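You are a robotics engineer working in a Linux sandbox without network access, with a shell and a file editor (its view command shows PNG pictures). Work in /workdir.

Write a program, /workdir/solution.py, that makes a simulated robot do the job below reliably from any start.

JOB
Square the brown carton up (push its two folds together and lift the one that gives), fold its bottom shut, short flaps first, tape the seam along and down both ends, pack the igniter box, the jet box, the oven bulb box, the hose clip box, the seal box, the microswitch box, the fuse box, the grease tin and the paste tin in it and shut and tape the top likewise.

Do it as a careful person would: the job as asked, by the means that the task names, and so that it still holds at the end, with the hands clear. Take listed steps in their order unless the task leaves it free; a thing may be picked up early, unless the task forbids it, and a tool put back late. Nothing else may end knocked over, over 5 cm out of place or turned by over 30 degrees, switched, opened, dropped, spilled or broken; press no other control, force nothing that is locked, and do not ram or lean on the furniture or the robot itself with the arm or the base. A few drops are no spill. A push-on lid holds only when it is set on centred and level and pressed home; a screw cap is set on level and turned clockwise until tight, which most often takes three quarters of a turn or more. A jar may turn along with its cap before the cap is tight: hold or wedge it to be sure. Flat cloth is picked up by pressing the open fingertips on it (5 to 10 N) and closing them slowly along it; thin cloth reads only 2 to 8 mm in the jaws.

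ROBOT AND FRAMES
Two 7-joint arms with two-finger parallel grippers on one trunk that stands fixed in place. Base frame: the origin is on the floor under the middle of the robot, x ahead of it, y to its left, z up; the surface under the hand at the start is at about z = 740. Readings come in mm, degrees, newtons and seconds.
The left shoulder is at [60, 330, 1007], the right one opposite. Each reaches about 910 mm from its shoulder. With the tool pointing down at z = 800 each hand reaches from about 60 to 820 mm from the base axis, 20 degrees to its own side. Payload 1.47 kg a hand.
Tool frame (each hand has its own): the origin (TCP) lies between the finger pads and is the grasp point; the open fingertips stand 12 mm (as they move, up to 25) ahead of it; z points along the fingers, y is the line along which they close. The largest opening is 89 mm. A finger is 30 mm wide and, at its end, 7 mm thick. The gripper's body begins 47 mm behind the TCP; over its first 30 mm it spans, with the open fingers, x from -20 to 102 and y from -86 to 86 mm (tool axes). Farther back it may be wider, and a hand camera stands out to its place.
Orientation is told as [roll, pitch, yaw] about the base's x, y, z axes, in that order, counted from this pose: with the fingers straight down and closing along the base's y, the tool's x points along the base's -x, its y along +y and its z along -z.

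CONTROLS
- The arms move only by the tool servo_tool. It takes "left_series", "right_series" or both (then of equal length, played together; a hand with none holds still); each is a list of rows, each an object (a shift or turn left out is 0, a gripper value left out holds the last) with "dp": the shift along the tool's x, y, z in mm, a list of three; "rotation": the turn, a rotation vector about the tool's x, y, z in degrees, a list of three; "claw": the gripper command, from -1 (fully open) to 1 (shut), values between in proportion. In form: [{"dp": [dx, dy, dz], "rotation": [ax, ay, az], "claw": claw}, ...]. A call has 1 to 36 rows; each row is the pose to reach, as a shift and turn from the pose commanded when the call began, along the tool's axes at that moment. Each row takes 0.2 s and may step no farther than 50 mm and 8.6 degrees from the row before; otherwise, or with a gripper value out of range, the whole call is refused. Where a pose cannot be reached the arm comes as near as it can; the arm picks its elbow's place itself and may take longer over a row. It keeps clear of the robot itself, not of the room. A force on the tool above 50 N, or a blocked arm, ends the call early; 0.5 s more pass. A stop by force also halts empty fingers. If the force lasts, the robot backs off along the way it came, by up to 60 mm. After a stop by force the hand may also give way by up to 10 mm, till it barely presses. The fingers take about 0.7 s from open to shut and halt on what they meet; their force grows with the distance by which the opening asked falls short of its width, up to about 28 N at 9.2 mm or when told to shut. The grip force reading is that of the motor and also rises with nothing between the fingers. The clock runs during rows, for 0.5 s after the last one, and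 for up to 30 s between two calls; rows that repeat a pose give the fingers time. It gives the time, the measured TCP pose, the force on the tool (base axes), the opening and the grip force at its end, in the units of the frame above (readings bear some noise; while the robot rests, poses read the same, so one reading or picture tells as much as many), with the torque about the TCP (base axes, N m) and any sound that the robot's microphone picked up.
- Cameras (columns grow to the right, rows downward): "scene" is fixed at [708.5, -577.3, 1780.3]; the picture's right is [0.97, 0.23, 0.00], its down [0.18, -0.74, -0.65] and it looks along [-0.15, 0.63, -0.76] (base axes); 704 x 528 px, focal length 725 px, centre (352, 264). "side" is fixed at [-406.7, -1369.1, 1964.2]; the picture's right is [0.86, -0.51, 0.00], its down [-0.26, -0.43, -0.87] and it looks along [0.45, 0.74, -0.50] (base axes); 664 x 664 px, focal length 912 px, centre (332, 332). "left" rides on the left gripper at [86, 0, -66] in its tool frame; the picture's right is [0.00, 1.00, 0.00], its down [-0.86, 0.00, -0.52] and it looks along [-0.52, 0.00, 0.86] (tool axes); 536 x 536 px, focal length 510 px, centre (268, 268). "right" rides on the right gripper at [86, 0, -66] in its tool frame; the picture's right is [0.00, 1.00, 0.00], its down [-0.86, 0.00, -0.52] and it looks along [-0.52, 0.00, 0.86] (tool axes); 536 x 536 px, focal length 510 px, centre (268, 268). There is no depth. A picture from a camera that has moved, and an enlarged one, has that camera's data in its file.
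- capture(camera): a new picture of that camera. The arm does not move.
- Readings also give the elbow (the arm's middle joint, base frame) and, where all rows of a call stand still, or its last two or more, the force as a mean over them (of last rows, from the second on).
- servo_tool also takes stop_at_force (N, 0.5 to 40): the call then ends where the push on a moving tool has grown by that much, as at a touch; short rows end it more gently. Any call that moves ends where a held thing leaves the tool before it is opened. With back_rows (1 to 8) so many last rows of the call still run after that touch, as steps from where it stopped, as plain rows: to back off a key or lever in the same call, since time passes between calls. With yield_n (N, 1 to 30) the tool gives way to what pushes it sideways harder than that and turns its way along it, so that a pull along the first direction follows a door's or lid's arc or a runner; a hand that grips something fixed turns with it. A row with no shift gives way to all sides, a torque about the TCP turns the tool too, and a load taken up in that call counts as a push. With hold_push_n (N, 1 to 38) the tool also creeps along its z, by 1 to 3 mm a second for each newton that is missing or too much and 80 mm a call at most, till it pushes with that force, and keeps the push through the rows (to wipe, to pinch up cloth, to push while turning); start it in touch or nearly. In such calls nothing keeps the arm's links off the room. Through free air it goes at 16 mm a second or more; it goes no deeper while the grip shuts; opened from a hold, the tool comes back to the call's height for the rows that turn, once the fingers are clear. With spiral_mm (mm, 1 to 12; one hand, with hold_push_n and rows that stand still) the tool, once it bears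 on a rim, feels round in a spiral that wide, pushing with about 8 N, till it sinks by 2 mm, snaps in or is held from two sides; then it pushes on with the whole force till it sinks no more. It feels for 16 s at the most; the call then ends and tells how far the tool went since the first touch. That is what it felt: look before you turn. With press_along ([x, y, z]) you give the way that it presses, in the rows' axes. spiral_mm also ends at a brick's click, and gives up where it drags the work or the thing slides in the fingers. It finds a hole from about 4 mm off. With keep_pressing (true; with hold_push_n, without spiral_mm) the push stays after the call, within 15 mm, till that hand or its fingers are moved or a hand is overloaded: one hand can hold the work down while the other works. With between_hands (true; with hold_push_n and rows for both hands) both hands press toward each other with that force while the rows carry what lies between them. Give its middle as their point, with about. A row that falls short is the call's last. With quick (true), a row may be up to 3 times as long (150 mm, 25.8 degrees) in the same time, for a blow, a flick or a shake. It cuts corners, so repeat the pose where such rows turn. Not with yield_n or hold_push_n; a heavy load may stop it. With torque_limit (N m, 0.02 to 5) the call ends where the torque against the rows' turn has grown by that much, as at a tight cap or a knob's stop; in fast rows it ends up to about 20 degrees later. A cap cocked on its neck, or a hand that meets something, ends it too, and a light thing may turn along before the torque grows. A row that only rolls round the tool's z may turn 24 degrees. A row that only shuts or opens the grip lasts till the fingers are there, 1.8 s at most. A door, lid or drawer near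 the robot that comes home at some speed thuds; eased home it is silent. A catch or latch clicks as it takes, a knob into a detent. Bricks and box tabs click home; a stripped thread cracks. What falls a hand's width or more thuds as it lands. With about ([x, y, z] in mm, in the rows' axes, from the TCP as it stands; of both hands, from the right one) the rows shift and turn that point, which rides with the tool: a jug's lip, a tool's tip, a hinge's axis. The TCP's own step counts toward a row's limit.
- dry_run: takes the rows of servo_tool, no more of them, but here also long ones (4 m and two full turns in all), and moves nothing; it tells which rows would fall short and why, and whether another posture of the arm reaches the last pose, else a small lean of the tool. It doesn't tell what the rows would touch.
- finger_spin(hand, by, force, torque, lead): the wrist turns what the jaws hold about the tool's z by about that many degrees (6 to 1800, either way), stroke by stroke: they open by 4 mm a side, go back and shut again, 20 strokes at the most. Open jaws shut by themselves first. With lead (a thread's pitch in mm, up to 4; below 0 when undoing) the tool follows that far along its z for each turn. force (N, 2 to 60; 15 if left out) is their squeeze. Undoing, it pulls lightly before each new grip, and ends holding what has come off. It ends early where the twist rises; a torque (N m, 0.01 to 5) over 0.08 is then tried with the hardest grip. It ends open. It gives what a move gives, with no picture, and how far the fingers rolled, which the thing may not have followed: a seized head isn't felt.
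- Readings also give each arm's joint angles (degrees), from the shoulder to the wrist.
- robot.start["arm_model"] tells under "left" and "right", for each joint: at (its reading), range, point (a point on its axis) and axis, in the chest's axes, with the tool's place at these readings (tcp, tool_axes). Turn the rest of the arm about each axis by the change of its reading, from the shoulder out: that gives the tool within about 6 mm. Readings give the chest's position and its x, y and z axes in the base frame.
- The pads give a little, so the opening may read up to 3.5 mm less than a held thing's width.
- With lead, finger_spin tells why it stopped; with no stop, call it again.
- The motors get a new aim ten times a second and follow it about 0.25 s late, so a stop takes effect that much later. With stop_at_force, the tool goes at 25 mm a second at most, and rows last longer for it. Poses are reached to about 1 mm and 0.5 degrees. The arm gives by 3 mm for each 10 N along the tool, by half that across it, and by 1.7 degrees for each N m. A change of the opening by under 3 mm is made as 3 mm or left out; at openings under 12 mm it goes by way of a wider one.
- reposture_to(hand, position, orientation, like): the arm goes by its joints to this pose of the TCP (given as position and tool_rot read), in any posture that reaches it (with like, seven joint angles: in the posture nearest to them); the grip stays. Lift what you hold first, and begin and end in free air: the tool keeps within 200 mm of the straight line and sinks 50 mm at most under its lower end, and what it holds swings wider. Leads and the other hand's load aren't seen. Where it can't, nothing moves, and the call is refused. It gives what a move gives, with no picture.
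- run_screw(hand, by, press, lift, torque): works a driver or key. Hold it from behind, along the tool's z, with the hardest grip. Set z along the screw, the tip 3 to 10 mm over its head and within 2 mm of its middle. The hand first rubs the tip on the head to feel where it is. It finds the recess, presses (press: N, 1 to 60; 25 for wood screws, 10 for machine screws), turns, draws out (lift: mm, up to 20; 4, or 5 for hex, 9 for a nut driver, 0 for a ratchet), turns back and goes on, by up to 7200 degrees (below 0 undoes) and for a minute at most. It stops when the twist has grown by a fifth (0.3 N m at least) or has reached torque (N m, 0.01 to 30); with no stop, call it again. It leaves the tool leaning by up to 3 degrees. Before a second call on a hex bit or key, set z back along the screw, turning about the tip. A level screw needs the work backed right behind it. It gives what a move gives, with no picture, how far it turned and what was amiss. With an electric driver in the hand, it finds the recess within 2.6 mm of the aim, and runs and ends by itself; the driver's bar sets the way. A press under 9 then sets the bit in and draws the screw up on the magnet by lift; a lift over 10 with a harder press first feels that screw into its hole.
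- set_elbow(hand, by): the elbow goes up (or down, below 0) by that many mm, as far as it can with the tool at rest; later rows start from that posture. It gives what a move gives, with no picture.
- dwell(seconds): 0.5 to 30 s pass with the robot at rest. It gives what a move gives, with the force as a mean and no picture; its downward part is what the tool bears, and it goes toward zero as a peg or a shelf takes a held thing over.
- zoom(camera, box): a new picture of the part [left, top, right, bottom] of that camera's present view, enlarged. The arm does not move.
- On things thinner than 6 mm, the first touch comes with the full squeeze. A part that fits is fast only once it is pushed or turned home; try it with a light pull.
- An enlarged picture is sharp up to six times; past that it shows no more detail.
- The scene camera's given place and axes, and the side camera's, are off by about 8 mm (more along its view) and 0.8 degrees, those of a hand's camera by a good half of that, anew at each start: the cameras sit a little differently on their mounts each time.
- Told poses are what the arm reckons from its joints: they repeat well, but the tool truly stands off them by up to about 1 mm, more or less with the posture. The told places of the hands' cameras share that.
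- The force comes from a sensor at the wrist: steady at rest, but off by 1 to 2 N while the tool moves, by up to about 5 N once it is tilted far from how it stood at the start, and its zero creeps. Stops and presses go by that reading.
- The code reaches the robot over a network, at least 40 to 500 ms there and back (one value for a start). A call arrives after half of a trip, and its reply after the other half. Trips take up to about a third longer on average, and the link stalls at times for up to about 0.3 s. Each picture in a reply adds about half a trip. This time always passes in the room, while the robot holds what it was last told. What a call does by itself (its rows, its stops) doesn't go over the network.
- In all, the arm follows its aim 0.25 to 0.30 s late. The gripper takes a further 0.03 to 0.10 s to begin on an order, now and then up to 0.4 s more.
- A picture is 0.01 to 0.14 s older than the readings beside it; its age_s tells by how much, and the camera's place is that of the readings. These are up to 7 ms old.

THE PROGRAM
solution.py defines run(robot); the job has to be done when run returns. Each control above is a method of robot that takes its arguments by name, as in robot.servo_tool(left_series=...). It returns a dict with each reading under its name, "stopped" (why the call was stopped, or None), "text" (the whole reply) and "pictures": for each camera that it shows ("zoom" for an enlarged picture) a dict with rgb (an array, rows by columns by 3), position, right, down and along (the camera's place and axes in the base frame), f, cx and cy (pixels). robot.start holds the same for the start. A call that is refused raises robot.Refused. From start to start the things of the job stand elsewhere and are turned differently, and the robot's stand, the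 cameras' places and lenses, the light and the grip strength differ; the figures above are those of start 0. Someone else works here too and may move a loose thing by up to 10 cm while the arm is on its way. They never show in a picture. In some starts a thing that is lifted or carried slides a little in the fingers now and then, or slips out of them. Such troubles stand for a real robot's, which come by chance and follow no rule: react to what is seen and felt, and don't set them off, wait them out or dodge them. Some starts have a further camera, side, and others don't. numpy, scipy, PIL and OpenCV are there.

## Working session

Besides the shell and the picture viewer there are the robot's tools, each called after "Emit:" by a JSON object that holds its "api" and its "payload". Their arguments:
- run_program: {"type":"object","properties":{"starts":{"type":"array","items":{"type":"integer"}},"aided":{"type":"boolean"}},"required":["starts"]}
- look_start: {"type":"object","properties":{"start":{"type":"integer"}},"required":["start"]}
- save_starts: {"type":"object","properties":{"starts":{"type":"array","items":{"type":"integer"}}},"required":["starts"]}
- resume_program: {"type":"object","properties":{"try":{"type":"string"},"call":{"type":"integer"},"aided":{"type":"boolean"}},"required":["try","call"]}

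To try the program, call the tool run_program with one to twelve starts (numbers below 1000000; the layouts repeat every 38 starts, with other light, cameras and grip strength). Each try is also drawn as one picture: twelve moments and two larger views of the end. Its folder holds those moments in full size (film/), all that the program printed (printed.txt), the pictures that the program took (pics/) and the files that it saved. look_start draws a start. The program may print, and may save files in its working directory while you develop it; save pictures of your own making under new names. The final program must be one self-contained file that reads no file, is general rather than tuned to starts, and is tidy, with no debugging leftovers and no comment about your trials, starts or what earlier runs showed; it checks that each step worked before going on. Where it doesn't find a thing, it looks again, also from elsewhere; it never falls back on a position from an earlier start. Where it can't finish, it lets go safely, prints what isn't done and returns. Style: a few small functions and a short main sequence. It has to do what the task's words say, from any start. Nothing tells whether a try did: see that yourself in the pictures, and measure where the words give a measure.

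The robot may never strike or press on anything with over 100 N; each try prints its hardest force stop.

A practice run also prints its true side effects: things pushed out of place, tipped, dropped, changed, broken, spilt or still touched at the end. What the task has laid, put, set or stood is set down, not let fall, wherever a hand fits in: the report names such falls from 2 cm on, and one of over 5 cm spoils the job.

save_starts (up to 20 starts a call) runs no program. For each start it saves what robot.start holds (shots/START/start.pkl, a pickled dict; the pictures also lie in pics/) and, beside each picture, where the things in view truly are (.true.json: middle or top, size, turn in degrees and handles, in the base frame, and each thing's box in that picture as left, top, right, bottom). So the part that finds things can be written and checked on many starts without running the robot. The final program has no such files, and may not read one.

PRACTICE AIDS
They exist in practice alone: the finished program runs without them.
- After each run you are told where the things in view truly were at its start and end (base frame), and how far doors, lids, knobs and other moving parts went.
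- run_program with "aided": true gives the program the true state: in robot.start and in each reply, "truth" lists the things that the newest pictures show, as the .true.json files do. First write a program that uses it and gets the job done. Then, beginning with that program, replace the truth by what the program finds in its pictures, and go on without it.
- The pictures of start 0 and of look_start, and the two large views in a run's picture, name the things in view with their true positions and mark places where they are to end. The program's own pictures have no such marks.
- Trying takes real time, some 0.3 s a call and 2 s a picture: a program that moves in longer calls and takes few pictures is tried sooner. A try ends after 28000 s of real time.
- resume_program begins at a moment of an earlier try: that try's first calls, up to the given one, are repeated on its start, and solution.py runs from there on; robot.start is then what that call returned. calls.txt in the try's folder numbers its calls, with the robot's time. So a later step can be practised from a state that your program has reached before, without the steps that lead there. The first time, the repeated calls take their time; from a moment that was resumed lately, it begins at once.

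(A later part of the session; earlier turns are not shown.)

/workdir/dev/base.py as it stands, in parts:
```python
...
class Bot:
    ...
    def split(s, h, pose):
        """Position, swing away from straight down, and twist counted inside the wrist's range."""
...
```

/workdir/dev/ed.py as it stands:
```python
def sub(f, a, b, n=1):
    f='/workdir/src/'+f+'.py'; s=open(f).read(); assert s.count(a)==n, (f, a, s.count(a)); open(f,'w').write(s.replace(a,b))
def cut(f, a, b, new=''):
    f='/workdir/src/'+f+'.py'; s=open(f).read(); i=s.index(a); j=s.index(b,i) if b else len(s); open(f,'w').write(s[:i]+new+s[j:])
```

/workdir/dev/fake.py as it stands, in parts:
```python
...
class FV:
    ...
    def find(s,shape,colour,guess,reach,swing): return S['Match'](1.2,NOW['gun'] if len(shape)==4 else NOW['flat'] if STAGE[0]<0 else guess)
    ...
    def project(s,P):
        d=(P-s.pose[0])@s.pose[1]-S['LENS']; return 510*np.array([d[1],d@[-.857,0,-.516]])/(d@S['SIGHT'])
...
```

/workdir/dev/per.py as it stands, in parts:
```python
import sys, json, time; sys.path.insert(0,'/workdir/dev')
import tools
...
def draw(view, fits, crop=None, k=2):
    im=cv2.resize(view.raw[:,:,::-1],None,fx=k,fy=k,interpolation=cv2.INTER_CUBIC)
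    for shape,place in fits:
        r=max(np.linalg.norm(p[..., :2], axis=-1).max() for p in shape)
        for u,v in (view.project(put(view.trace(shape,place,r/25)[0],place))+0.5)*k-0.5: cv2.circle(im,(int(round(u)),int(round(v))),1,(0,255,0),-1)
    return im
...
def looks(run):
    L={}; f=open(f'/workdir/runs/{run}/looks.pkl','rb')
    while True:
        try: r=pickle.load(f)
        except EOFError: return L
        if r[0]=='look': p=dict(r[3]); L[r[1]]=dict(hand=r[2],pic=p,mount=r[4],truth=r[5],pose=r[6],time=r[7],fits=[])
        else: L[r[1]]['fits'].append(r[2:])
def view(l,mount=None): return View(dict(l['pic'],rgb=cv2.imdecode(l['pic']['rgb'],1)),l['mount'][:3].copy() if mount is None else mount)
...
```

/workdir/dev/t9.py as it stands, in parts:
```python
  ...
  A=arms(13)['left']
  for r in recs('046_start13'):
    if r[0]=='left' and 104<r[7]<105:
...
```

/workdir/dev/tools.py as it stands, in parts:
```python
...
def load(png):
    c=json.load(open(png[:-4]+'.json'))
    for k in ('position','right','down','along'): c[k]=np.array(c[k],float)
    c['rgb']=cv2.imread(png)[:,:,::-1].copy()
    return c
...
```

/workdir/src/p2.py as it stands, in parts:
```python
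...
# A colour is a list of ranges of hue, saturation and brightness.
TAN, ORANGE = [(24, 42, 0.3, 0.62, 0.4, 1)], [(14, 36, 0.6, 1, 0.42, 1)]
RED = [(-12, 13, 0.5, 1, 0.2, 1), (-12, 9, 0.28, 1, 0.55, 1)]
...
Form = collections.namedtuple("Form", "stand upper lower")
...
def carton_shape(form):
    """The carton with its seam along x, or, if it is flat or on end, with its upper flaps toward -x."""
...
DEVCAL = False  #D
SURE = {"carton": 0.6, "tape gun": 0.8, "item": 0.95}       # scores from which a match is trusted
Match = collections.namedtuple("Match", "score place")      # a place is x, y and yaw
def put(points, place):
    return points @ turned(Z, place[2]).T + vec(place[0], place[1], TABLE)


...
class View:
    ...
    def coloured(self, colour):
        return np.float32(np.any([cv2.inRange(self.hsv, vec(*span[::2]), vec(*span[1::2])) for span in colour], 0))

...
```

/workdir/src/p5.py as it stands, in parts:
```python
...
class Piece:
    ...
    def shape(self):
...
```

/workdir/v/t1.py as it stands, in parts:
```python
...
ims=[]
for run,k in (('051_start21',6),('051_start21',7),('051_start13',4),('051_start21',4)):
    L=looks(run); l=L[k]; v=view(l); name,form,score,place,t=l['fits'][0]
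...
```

```bash
cd /workdir && for s in 13 21; do sed -n 5,20p runs/052_start$s/log.txt | cut -c1-150; done
```

```text
#43 at folds F -0,-0,-0 | -0,-1,4 left_wall=2 right_wall=2 (514, 51, 742, -73, 0)
#48 popped F -1,3,-0 | 1,-3,0 left_wall=70 right_wall=70 back_wall=110 (523, 30, 792, -72, 27)
#50 sunk F -6,13,5 | 3,-11,7 left_wall=62 right_wall=62 back_wall=118 ERR-l[-1, 6, 1]/1 ERR-r[4, -8, 5]/1 (522, 33, 786, -72, 24)
#64 bent F -0,1,0 | 0,-1,-2 right_wall=134 left_wall=134 (505, 88, 848, -78, 71)
#66 38 F -0,0,0 | 0,-0,-2 right_wall=132 left_wall=132 back_wall=48 (523, 46, 852, -70, 87)
#69 20 F 0,0,-0 | 0,0,-1 back_wall=76 left_wall=104 right_wall=104 (521, 51, 853, 108, 97)
#71 stood F 0,0,-0 | 0,0,0 back_wall=87 left_wall=93 right_wall=93 (516, 66, 853, 108, 93)
#75 off F 0,-0,0 | -0,0,-1  (514, 72, 853, -72, 90)
   see 4 carton ((0, 0), (0, 0)) 0.90 err 1.4 -2.9 -0.1
   see 4 carton ((0, 0), (0, 0)) 0.63 err 31.6 -106.1 -1.2
#109 clasped 29 F -3,7,2 | 2,-7,-1  ERR-r[2, -7, 0]/1 (516, 68, 853, -74, 90)
#116 rolled F 0,10,-1 | -1,-10,-1  ERR-l[2, 6, -1]/0 ERR-r[1, -6, -1]/0 (520, 8, 880, -178, 89)
#117 down F 1,10,1 | -0,-10,1  ERR-r[1, -6, 1]/0 (520, 8, 867, -178, 89)
   see 5 carton ((0, 0), (0, 0)) 0.55 err 0.2 -6.2 0.4
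   see 5 carton ((0, 0), (0, 0)) 0.48 err 67.5 -23.6 0.7
   see 6 carton ((0, 0), (0, 0)) 0.64 err -0.6 -2.3 1.8
#44 at folds F 0,0,0 | 0,0,0 left_wall=2 right_wall=2 (519, 196, 742, -87, 0)
#49 popped F 0,3,-0 | -0,-4,0 left_wall=71 right_wall=71 back_wall=109 (520, 175, 792, -87, 27)
#51 sunk F -1,11,4 | -0,-8,5 left_wall=66 right_wall=66 back_wall=114 ERR-l[1, 6, 3]/0 (521, 177, 786, -87, 24)
#64 bent F 0,1,0 | -0,-1,-1 right_wall=134 left_wall=134 (512, 234, 848, -93, 71)
#67 38 F -0,1,0 | 0,-0,-1 right_wall=132 left_wall=132 back_wall=48 (520, 192, 853, -89, 88)
#70 20 F 0,0,0 | 0,-0,-0 back_wall=81 left_wall=99 right_wall=99 (518, 201, 852, 93, 99)
#72 stood F 0,0,0 | -0,1,-0 back_wall=87 left_wall=93 right_wall=93 (518, 213, 853, 93, 93)
#76 off F 0,0,0 | -0,0,0  (518, 217, 854, 93, 91)
   see 4 carton ((0, 0), (0, 0)) 0.76 err 0.4 -3.9 -0.1
   see 4 carton ((0, 0), (0, 0)) 0.57 err -4.2 -103.9 -0.1
#112 clasped 27 F -0,8,0 | -0,-8,2  (518, 213, 854, 94, 91)
#118 rolled F 1,11,-0 | 0,-11,0  ERR-r[2, -6, -1]/0 (501, 151, 880, -180, 90)
#120 down F 0,10,3 | 0,-11,2  ERR-r[1, -7, 0]/0 (501, 151, 866, -180, 90)
   see 5 carton ((0, 0), (0, 0)) 0.67 err -0.2 -2.3 0.1
   see 5 carton ((0, 0), (0, 0)) 0.45 err -19.6 -30.6 -0.7
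#159 shifted F 3,8,0 | -2,-8,-0  ERR-l[2, 7, 0]/1 (562, 150, 872, 165, 91)
```

```bash
cd /workdir && cat > v/t2.py <<'E'
import sys,glob; sys.path.insert(0,'/workdir/dev')
from per import *
def sil(v,shape,place):
    m=np.zeros(v.rgb.shape[:2],'uint8')
    for p in shape: cv2.fillConvexPoly(m,cv2.convexHull(v.project(put(p.reshape(-1,3),place)).round().astype('int32')),1)
    return m
for run in sorted(glob.glob('runs/04[0-6]_*')+glob.glob('runs/05[12]_*')):
    try: L=looks(run[5:])
    except Exception as e: continue
    for k,l in L.items():
        if l['fits'] and l['fits'][0][0]=='carton' and l['fits'][0][1]==('up',(0,0),(0,0)) and l['fits'][0][4] is not None and abs(l['fits'][0][3]-l['fits'][0][4]).max()<7:
            name,form,score,place,t=l['fits'][0]; v=view(l); m=sil(v,carton_shape(Form(*form)),place)
            i=cv2.erode(m,np.ones((9,9)))>0; o=(cv2.dilate(m,np.ones((61,61)))>0)&~(cv2.dilate(m,np.ones((9,9)))>0); o[330:]=0
            print(run[5:],k,'%.2f'%score,'in',*[np.percentile(v.hsv[i][:,c],[5,50,95]).round(2 if c else 0).tolist() for c in range(3)],'out',*[np.percentile(v.hsv[o][:,c],[20,50,80]).round(2 if c else 0).tolist() for c in range(3)]); break
E
python3 v/t2.py | sed -E 's/([0-9]\.[0-9]{2})[0-9]+/\1/g; s/\.0([],])/\1/g'
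```

```text
042_start11 8 0.65 in [29, 32, 34] [0.43, 0.49, 0.53] [0.14, 0.27, 0.34] out [24, 26, 29] [0.28, 0.32, 0.37] [0.21, 0.28, 0.42]
042_start20 8 0.68 in [29, 32, 34] [0.38, 0.46, 0.49] [0.19, 0.34, 0.43] out [24, 25, 28] [0.26, 0.31, 0.36] [0.28, 0.47, 0.52]
043_start11 5 0.65 in [29, 32, 34] [0.45, 0.5, 0.54] [0.13, 0.25, 0.31] out [23, 25, 29] [0.28, 0.33, 0.39] [0.18, 0.25, 0.38]
043_start20 5 0.85 in [30, 32, 34] [0.39, 0.45, 0.48] [0.22, 0.39, 0.47] out [24, 25, 38] [0.24, 0.3, 0.34] [0.33, 0.54, 0.61]
045_start12 5 0.64 in [31, 33, 35] [0.44, 0.5, 0.54] [0.14, 0.25, 0.3] out [27, 28, 42] [0.27, 0.34, 0.38] [0.2, 0.27, 0.4]
045_start19 5 0.78 in [28, 30, 31] [0.47, 0.52, 0.54] [0.24, 0.38, 0.44] out [23, 24, 25] [0.36, 0.39, 0.43] [0.31, 0.46, 0.59]
046_start10 5 0.65 in [29, 31, 33] [0.46, 0.5, 0.54] [0.14, 0.26, 0.32] out [25, 26, 32] [0.21, 0.36, 0.39] [0.14, 0.22, 0.36]
046_start27 5 0.64 in [29, 32, 33] [0.43, 0.47, 0.51] [0.19, 0.32, 0.38] out [23, 24, 30] [0.16, 0.3, 0.34] [0.15, 0.27, 0.48]
046_start8 5 0.62 in [29, 32, 33] [0.42, 0.47, 0.51] [0.16, 0.28, 0.33] out [23, 23, 37] [0.23, 0.3, 0.34] [0.23, 0.38, 0.45]
051_start1 5 0.63 in [32, 36, 39] [0.35, 0.41, 0.45] [0.16, 0.27, 0.32] out [25, 27, 32] [0.18, 0.23, 0.27] [0.22, 0.35, 0.44]
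051_start21 5 0.66 in [27, 30, 31] [0.48, 0.52, 0.56] [0.16, 0.29, 0.36] out [22, 23, 26] [0.29, 0.36, 0.41] [0.18, 0.27, 0.44]
051_start23 5 0.63 in [30, 33, 36] [0.43, 0.48, 0.52] [0.15, 0.26, 0.33] out [26, 27, 30] [0.28, 0.34, 0.37] [0.2, 0.33, 0.4]
052_start13 5 0.55 in [29, 31, 33] [0.48, 0.52, 0.55] [0.16, 0.27, 0.32] out [24, 25, 27] [0.32, 0.36, 0.4] [0.21, 0.35, 0.43]
052_start21 5 0.67 in [27, 30, 31] [0.48, 0.52, 0.56] [0.16, 0.28, 0.34] out [22, 23, 25] [0.29, 0.36, 0.41] [0.17, 0.25, 0.42]
```

```bash
cd /workdir && cat > v/t3.py <<'E'
import sys,glob; sys.path.insert(0,'/workdir/dev')
from per import *
from multiprocessing import Pool
TAN2=[(27,42,0.43,0.8,0.1,1),(31,44,0.35,0.8,0.1,1),(27,44,0.38,0.8,0.5,1)]
def sil(v,shape,place):
    m=np.zeros(v.rgb.shape[:2],'uint8')
    for p in shape: cv2.fillConvexPoly(m,cv2.convexHull(v.project(put(p.reshape(-1,3),place)).round().astype('int32')),1)
    return m
def one(run):
    out=[]
    try: L=looks(run[5:])
    except Exception as e: return out
    for k,l in L.items():
        fits=[f for f in l['fits'] if f[0]=='carton' and f[1]]
        if not fits: continue
        v=view(l); res=[]
        for name,form,score,place,t in fits:
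            shape=carton_shape(Form(*form)); m=v.find(shape,TAN2,place+(20,-15,4),120,24); s=sil(v,shape,m.place); c=v.coloured(TAN2)*cv2.dilate(s,np.ones((61,61)))
            res.append((form,score,m.score,(s*c).sum()/np.maximum(s,c).sum(),abs(m.place-place).max()))
        out.append((run[5:],k,res))
    return out
runs=sorted(glob.glob('runs/04[56]_*')+glob.glob('runs/05[12]_*'))
R=[x for o in Pool(4).map(one,runs) for x in o]; pickle.dump(R,open('v/R.pkl','wb'))
G=collections.defaultdict(list)
for run,k,res in R:
    if run=='051_start13' and k>3 or run=='046_start13': print(run,k,[np.round(r[1:],2).tolist() for r in res]); continue
    G[str(res[0][0])+(' vs '+str(res[1][0]) if len(res)>1 else '')].append([*res[0][1:],*(np.subtract(res[0][1:4],res[1][1:4]) if len(res)>1 else (9,9,9))])
for g,a in G.items(): a=np.array(a); print(g.replace(' ',''),len(a),'old/new/iou min',a[:,:3].min(0).round(2).tolist(),'moved',a[:,3].max().round(1),'margin',a[:,4:].min(0).round(2).tolist())
E
OMP_NUM_THREADS=1 python3 v/t3.py
```

```text
046_start13 2 [[1.01, 1.04, 0.96, 0.03]]
046_start13 4 [[0.79, 0.87, 0.78, 0.04], [0.67, 0.66, 0.65, 1.07]]
046_start13 5 [[0.59, 0.7, 0.77, 107.28], [0.52, 0.82, 0.82, 91.56]]
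046_start13 6 [[0.65, 0.75, 0.63, 23.08], [0.61, 0.89, 0.88, 10.72]]
046_start13 7 [[0.56, 0.71, 0.68, 0.14], [0.6, 0.7, 0.68, 99.48]]
046_start13 8 [[0.61, 0.74, 0.67, 26.92], [0.63, 0.73, 0.67, 41.38]]
046_start13 9 [[0.64, 0.67, 0.58, 14.64], [0.61, 0.66, 0.54, 29.76]]
046_start13 10 [[0.82, 0.86, 0.66, 3.72], [0.76, 0.79, 0.66, 49.73]]
046_start13 11 [[0.65, 0.72, 0.74, 26.03], [0.69, 0.71, 0.76, 4.29]]
046_start13 16 [[0.81, 0.84, 0.67, 3.41], [0.78, 0.83, 0.66, 2.57]]
046_start13 19 [[0.65, 0.76, 0.81, 44.97], [0.63, 0.7, 0.81, 89.67]]
046_start13 24 [[0.73, 0.79, 0.72, 0.4], [0.73, 0.79, 0.72, 0.4]]
046_start13 27 [[0.62, 0.69, 0.86, 70.86], [0.65, 0.73, 0.91, 72.83]]
046_start13 32 [[0.73, 0.79, 0.76, 0.37], [0.73, 0.79, 0.76, 0.37]]
051_start13 4 [[0.74, 0.76, 0.74, 25.3], [0.7, 0.73, 0.84, 51.89]]
051_start13 5 [[0.57, 0.55, 0.42, 27.07], [0.54, 0.54, 0.63, 53.32]]
051_start13 6 [[0.65, 0.68, 0.5, 4.57], [0.71, 0.76, 0.78, 2.22]]
051_start13 7 [[0.55, 0.54, 0.25, 66.28], [0.54, 0.53, 0.63, 55.24]]
051_start13 8 [[0.63, 0.66, 0.48, 12.24], [0.69, 0.74, 0.79, 13.38]]
051_start13 9 [[0.55, 0.53, 0.23, 44.73], [0.55, 0.53, 0.62, 3.1]]
051_start13 10 [[0.63, 0.67, 0.47, 10.83], [0.73, 0.72, 0.78, 10.24]]
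('flat',(0,0),(0,0)) 13 old/new/iou min [0.94, 0.96, 0.95] moved 4.1 margin [9.0, 9.0, 9.0]
('onend',(0,0),(0,0))vs('flat',(0,0),(0,0)) 15 old/new/iou min [0.61, 0.61, 0.57] moved 3.5 margin [-0.45, -0.45, -0.4]
('up',(0,0),(0,0))vs('onend',(0,0),(0,0)) 11 old/new/iou min [0.55, 1.04, 0.85] moved 3.0 margin [0.07, 0.22, 0.08]
('up',(89,0),(0,0))vs('up',(0,0),(0,0)) 8 old/new/iou min [0.73, 1.07, 0.9] moved 2.3 margin [0.16, 0.17, 0.08]
('up',(90,50),(0,0))vs('up',(89,0),(0,0)) 8 old/new/iou min [0.83, 1.04, 0.83] moved 0.8 margin [0.2, 0.2, 0.16]
('up',(90,90),(0,0))vs('up',(90,50),(0,0)) 10 old/new/iou min [0.76, 0.88, 0.81] moved 1.8 margin [-0.14, -0.12, -0.0]
('onend',(90,90),(0,0))vs('up',(90,90),(0,0)) 7 old/new/iou min [0.77, 0.96, 0.87] moved 2.9 margin [0.02, 0.17, 0.14]
('up',(0,0),(90,90))vs('onend',(90,90),(0,0)) 7 old/new/iou min [0.61, 1.0, 0.76] moved 2.4 margin [0.13, 0.14, 0.1]
('up',(0,-61),(90,90))vs('up',(0,0),(90,90)) 7 old/new/iou min [0.93, 0.9, 0.33] moved 1.8 margin [0.14, 0.13, -0.06]
('up',(0,-61),(90,90)) 7 old/new/iou min [0.84, 0.86, 0.26] moved 0.7 margin [9.0, 9.0, 9.0]
('up',(89,-61),(90,90))vs('up',(0,-61),(90,90)) 7 old/new/iou min [1.06, 1.0, 0.35] moved 0.5 margin [0.2, 0.22, 0.03]
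('up',(90,50),(90,90))vs('up',(89,-61),(90,90)) 7 old/new/iou min [0.86, 1.09, 0.81] moved 3.1 margin [0.24, 0.27, 0.29]
('up',(90,90),(90,90))vs('up',(90,50),(90,90)) 7 old/new/iou min [0.77, 1.03, 0.82] moved 2.3 margin [0.05, 0.16, 0.01]
('up',(90,50),(90,90))vs('up',(90,50),(90,90)) 6 old/new/iou min [0.85, 1.05, 0.8] moved 0.6 margin [-0.03, -0.02, -0.0]
('up',(0,0),(0,0))vs('up',(0,0),(0,0)) 11 old/new/iou min [0.57, 0.98, 0.83] moved 1.9 margin [-0.0, -0.01, -0.01]
```

```bash
cd /workdir && python3 - <<'E'
import pickle,numpy as np
R=pickle.load(open('v/R.pkl','rb'))
for run,k,res in R:
    b=max(r[2] for r in res)
    if b<0.96 and 'start13' not in run: print(run,k,res[0][0],[round(r[2],2) for r in res])
E
python3 - <<'E'
import sys; sys.path.insert(0,'/workdir/dev')
from ed import *
sub('p2','TAN, ORANGE = [(24, 42, 0.3, 0.62, 0.4, 1)], [(14, 36, 0.6, 1, 0.42, 1)]','''TAN = [(27, 42, 0.43, 0.8, 0.1, 1), (31, 44, 0.35, 0.8, 0.1, 1), (27, 44, 0.38, 0.8, 0.5, 1)]
ORANGE = [(14, 36, 0.6, 1, 0.42, 1)]''')
sub('p2','"carton": 0.6,','"carton": 0.8,')
E
cat > v/t4.py <<'E'
import sys,glob; sys.path.insert(0,'/workdir/dev')
from per import *
ims=[]
for run in ('046_start10','051_start1','045_start19','051_start23'):
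    L=looks(run)
    l=[l for l in L.values() if l['fits'] and l['fits'][0][1]==('up',(0,-61),(90,90))][-1]; v=view(l)
    m=cv2.cvtColor((v.coloured(TAN)*255).astype('uint8'),cv2.COLOR_GRAY2BGR)
    ims.append(np.vstack([cv2.resize(v.raw[:,:,::-1],(330,330)),cv2.resize(m,(330,330))]))
cv2.imwrite('v/a.png',np.hstack(ims))
E
python3 v/t4.py
```

```text
046_start10 18 ('on end', (90, 90), (0, 0)) [np.float32(0.96), np.float32(0.75)]
046_start8 4 ('on end', (0, 0), (0, 0)) [np.float32(0.95), np.float32(0.63)]
051_start1 20 ('up', (0, -61), (90, 90)) [np.float32(0.9), np.float32(0.78)]
051_start1 50 ('up', (0, -61), (90, 90)) [np.float32(0.86)]
051_start21 2 ('flat', (0, 0), (0, 0)) [np.float32(0.96)]
051_start23 4 ('on end', (0, 0), (0, 0)) [np.float32(0.96), np.float32(0.71)]
```

View /workdir/v/a.png

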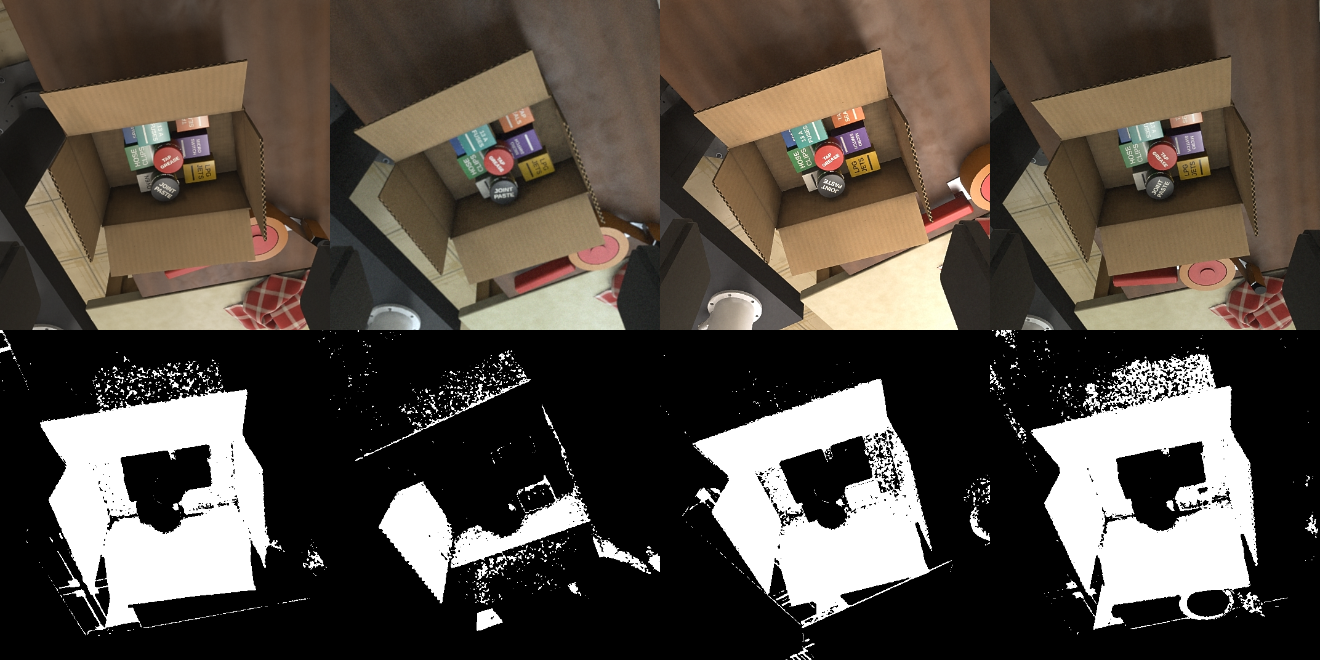

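```bash
cd /workdir && cat > v/t5.py <<'E'
import sys,glob; sys.path.insert(0,'/workdir/dev')
from per import *
seen=set()
for run in sorted(glob.glob('runs/0[345]*_*'))[::-1]:
    s=run.split('start')[1]
    if s in seen: continue
    try: L=looks(run[5:]); l=L[2]; name,form,score,place,t=l['fits'][0]; assert form[0]=='flat'
    except Exception as e: continue
    seen.add(s); out=[]
    for l in L.values():
        if l['fits'] and l['fits'][0][0]=='carton' and l['fits'][0][1] and l['fits'][0][1][0] in('flat','on end') and l['fits'][0][2]>.7:
            v=view(l); name,form,score,place,t=l['fits'][0]
            P=put(np.array([(a,c,7 if form[0]=='flat' else 227) for a in range(-40,41,10) for c in range(-60,61,10)]),place); px=v.project(P).round().astype(int).clip(0,535)
            c=np.median(v.rgb[px[:,1],px[:,0]],0); h=np.median(v.hsv[px[:,1],px[:,0]],0); out.append('%.3f %.3f h%.0f s%.2f v%.2f'%(c[0]/c[1],c[2]/c[1],*h))
    print(s,' | '.join(out[:3]))
E
python3 v/t5.py
```

```text
21 1.322 0.686 h30 s0.48 v0.67 | 1.322 0.680 h30 s0.49 v0.68
13 1.297 0.678 h31 s0.48 v0.61 | 1.298 0.673 h31 s0.48 v0.62
23 1.241 0.686 h34 s0.45 v0.56 | 1.244 0.689 h34 s0.45 v0.62 | 1.247 0.688 h34 s0.45 v0.62
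1 1.182 0.727 h36 s0.38 v0.56 | 1.186 0.727 h36 s0.38 v0.61 | 1.188 0.731 h35 s0.38 v0.68
8 1.259 0.716 h31 s0.43 v0.63 | 1.259 0.715 h31 s0.43 v0.60
27 1.264 0.705 h32 s0.44 v0.65 | 1.269 0.702 h31 s0.45 v0.66 | 1.272 0.704 h32 s0.44 v0.74
10 1.273 0.685 h32 s0.46 v0.56 | 1.278 0.683 h32 s0.47 v0.58 | 1.276 0.684 h32 s0.47 v0.57
19 1.316 0.681 h30 s0.48 v0.80 | 1.317 0.677 h30 s0.49 v0.86 | 1.304 0.672 h31 s0.48 v0.82
12 1.256 0.677 h34 s0.46 v0.56 | 1.262 0.671 h33 s0.47 v0.56 | 1.263 0.674 h33 s0.46 v0.62
20 1.251 0.712 h32 s0.43 v0.73 | 1.252 0.709 h32 s0.43 v0.76 | 1.255 0.711 h32 s0.43 v0.76
11 1.263 0.695 h32 s0.45 v0.62 | 1.261 0.686 h32 s0.46 v0.54 | 1.284 0.687 h32 s0.46 v0.65
```

```bash
cd /workdir && for r in 046_start27 043_start11 042_start11; do echo $r; grep -E "SLIPPED|  down |  in " runs/$r/log.txt | sed -E 's/ F .*//; s/#[0-9]+ +//' | tr '\n' ';' | cut -c1-900; echo; done; grep -h " short F" runs/051*/log.txt | cut -c1-110; grep -h "spread rest\|long rest" runs/051*/log.txt | cut -c1-120 | head -5; grep -n "missed\| picked " runs/051_start1/log.txt | cut -c1-40 | head -20 | tr '\n' ';'
```

```text
046_start27
SLIPPED igniter box [525. 425. 824.];down -3 54.4;down -0 35.5;down -3 49.3;down -3 55.2;SLIPPED hose clip box [706. 270. 992.];SLIPPED hose clip box [572. 345. 990.];down -4 51.2;down -2 47.2;down -4 53.6;SLIPPED fuse box [527. 230. 990.];down -0 43.5;down -3 43.2;down -2 44.0;  in igniter box [ 28. -47.   7.] (23, -46) 6;  in jet box [-50.  49.   7.] (-48, 48) 0;  in oven bulb box [22. 47.  7.] (25, 48) 6;  in hose clip box [33.  0.  7.] (30, 2) 8;  in seal box [-50. -46.   7.] (-52, -46) 0;  in microswitch box [-44.   1.   7.] (-45, 2) 1;  in fuse box [ -57. -129.    0.] (10, -47) 0;  in grease tin [-6. -2. 37.] (-7, -1) 0;  in paste tin [ 8.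 46. 39.] (10, 47) 6;

043_start11
down -4 54.3;SLIPPED jet box [401. 263. 816.];SLIPPED jet box [428. 162. 990.];down -4 49.8;down 3 55.1;down -3 51.7;down -3 47.5;down -0 35.7;down 1 53.2;down 1 45.6;down 1 35.7;down -0 45.6;down 0 44.1;down -3 43.7;down 2 42.9;down 25 43.7;  in igniter box [ 52. -23.   7.] (28, -46) 7;  in jet box [-14.  74.   7.] (-43, 48) 4;  in oven bulb box [55. 70.  7.] (30, 48) 6;  in hose clip box [57. 23.  7.] (35, 2) 8;  in seal box [-27. -19.   7.] (-48, -46) 0;  in microswitch box [-14.  26.   8.] (-40, 2) 9;  in fuse box [ 35. -23.  41.] (15, -47) 7;  in grease tin [21. 22. 36.] (-2, -1) 3;  in paste tin [11. 74. 40.] (14, 47) 94;

042_start11
down -3;down -3;down 1;down -3;down 22;down 7;down -3;down 19;down -2;down 31;down -3;down 32;down -3;  in igniter box [ 17. -45.   6.] (22, -46, 6) 5;  in jet box [-41.  48.   7.] (-39, 48, 7) 9;  in oven bulb box [24. 49.  7.] (26, 48, 6) 6;  in hose clip box [  30. -336.    0.] (31, 2, 7) 0;  in seal box [-44. -46.   7.] (-43, -46, 7) 0;  in microswitch box [-35.  -0.   7.] (-34, 2, 7) 7;  in fuse box [ 12. -48.  42.] (12, -47, 43) 5;  in grease tin [15.  3.  9.] (0, -1, 39) 87;  in paste tin [-20.  42.  38.] (13, 47, 41) 87;

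#188 short F 2,-0,2 | -1,0,3 left_b=150 right_b=148 (560, 47, 866, 165, 90)
#986 short F 2,-0,2 | -8,-3,14 left_t=149 right_t=144 ERR-r[-2, 1, 8]/0 (510, 46, 792, -5, 90)
#212 short F 2,-0,3 | -1,1,3 right_b=152 left_b=150 (560, 150, 866, 165, 90)
#1080 short F 2,0,3 | -7,-3,13 left_t=151 right_t=144 ERR-r[-2, 3, 8]/0 (510, 149, 792, -6, 90)
#201 short F 2,-1,3 | -1,-0,3 right_b=151 left_b=150 (561, 158, 866, 165, 90)
#997 short F 2,-0,2 | -7,-4,15 left_t=149 right_t=144 ERR-r[-1, 3, 11]/1 (540, 159, 792, -5, 90)
#230 long rest F 1,0,-1 | 0,-0,-0 front_b=47 back_b=50 right_b=89 (559, 43, 866, 165, 90)
#555 spread rest F 1,0,-0 | 0,-0,0 back_t=-61 front_t=-61 (510, 46, 792, -5, 90)
#1039 long rest F 1,-0,-0 | 1,0,0 front_t=46 back_t=46 right_t=87 (510, 46, 792, -5, 90)
#261 long rest F 0,-0,-0 | 1,-0,0 back_b=49 front_b=51 (560, 147, 866, 165, 90)
#603 spread rest F 0,-0,0 | 0,-0,0 front_t=-61 back_t=-61 (510, 149, 792, -6, 90)
86:#594 picked 39.5 9.5 F 1,-0,0 | 1,-0,;89:#621 picked 54.3 9.0 F 1,0,0 | 0,0,0 ;92:#652 picked 49.6 9.6 F 1,0,0 | 0,-0,0;95:#681 picked 55.2 9.6 F 1,-0,0 | 0,-0,;98:#714 picked 51.5 9.7 F 0,-0,-0 | 0,-0;101:#744 picked 47.6 9.1 F 0,-0,0 | 0,0,;104:#777 picked 48.7 0.1 F 1,-0,0 | 0,0,;107:#811 picked 53.5 9.3 F 1,-0,1 | 0,0,;110:#842 picked 45.6 9.8 F 0,-0,0 | 0,0,;113:#872 picked 43.7 17.7 F 0,-0,0 | 0,0;116:#902 picked 43.7 18.2 F 0,-0,0 | 0,0;121:#928 picked 44.0 18.1 F 1,-0,0 | 0,0;
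```

```bash
cd /workdir && grep -nE "picked|  down |STOP|SOUND|side" runs/043_start11/log.txt | tail -12 | cut -c1-170; cat > v/t6.py <<'E'
import sys,glob; sys.path.insert(0,'/workdir/dev')
from per import *
L=looks('051_start1'); ims=[]
box=[f for l in L.values() for f in l['fits'] if f[1]==('up',(0,-61),(90,90))][0]; place=box[3]; shape=carton_shape(Form(*box[1]))
for k,l in L.items():
    if not l['fits'] and 560<l['time']<940 and l['pose'][0][2]>960 and np.hypot(*(l['pose'][0]-place)[:2])<90:
        v=view(l); t=time.time(); m=v.find(shape,TAN,place+(30,-20,5),100,20); print(k,round(m.score,2),m.place-place,round(time.time()-t,1)); ims.append(cv2.resize(draw(v,[(shape,m.place)],k=1),(300,300)))
cv2.imwrite('v/a.png',np.hstack(ims[0:9:2]))
E
python3 v/t6.py
```

```text
165:paste tin side 0 lean 40 play 13 room -70
167:#966 picked 56.2 0.0 F 1,2,4 | -0,-0,0 front_t=-117 (501, 32, 792, -19, 90) stopped in row 7 (left hand): the force on the tool changed by as much as was asked; the c
168:paste tin side 30 lean 44 play 13 room -75
171:#992 picked 56.2 0.1 F 0,-1,4 | -0,-0,0 front_t=-119 (490, 31, 792, -17, 90) stopped in row 7 (left hand): the force on the tool changed by as much as was asked; the 
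173:paste tin side 0 lean 44 play 13 room -68
175:#1020 picked 42.9 19.5 F 0,-1,4 | -0,-1,0 front_t=-120 (482, 30, 792, -17, 88)
176:#1030   down 2 42.9 F -1,-0,1 | -0,-0,-0 back_t=-61 front_t=-68 (479, 24, 792, -18, 90) stopped in row 10 (left hand): the force on the tool changed by as much as was
177:paste tin side 90 lean 0 play 13 room 6
179:#1047 picked 43.7 20.1 F -0,0,3 | 0,-1,0 back_t=-61 front_t=-68 (479, 24, 792, -18, 90)
180:#1058   down 25 43.7 F 0,0,0 | 0,-1,-0 back_t=-61 (479, 24, 792, -18, 90) stopped in row 6 (left hand): the force on the tool changed by as much as was asked; the com
218:#1227 STOP F -0,0,1 | 1,-1,4  ERR-r[-67, 22, -13]/9 (479, 24, 792, -18, 90) right hand out of reach, approached as far as the arm can: row 13 (row 13: the arm would m
220:#1238 SOUND F 0,0,1 | -0,-0,-4  ERR-r[273, -246, -55]/106 (479, 24, 792, -18, 90) heard: snap
26 0.43 [-67.1  87.4  -0.7] 1.7
28 0.5 [ 75.3 -88.5  11.7] 1.8
30 0.5 [-62.  -81.6  -8. ] 1.7
32 0.46 [-49.    9.2  -1.3] 1.6
34 0.38 [89.6 81.  12.7] 1.7
40 0.42 [94.   6.7  7.1] 1.6
42 0.36 [-1.4 78.8 23.5] 1.7
44 0.47 [-1.3  3.6  0.7] 1.6
48 0.45 [-56.5 -75.3 -16.3] 1.6
```

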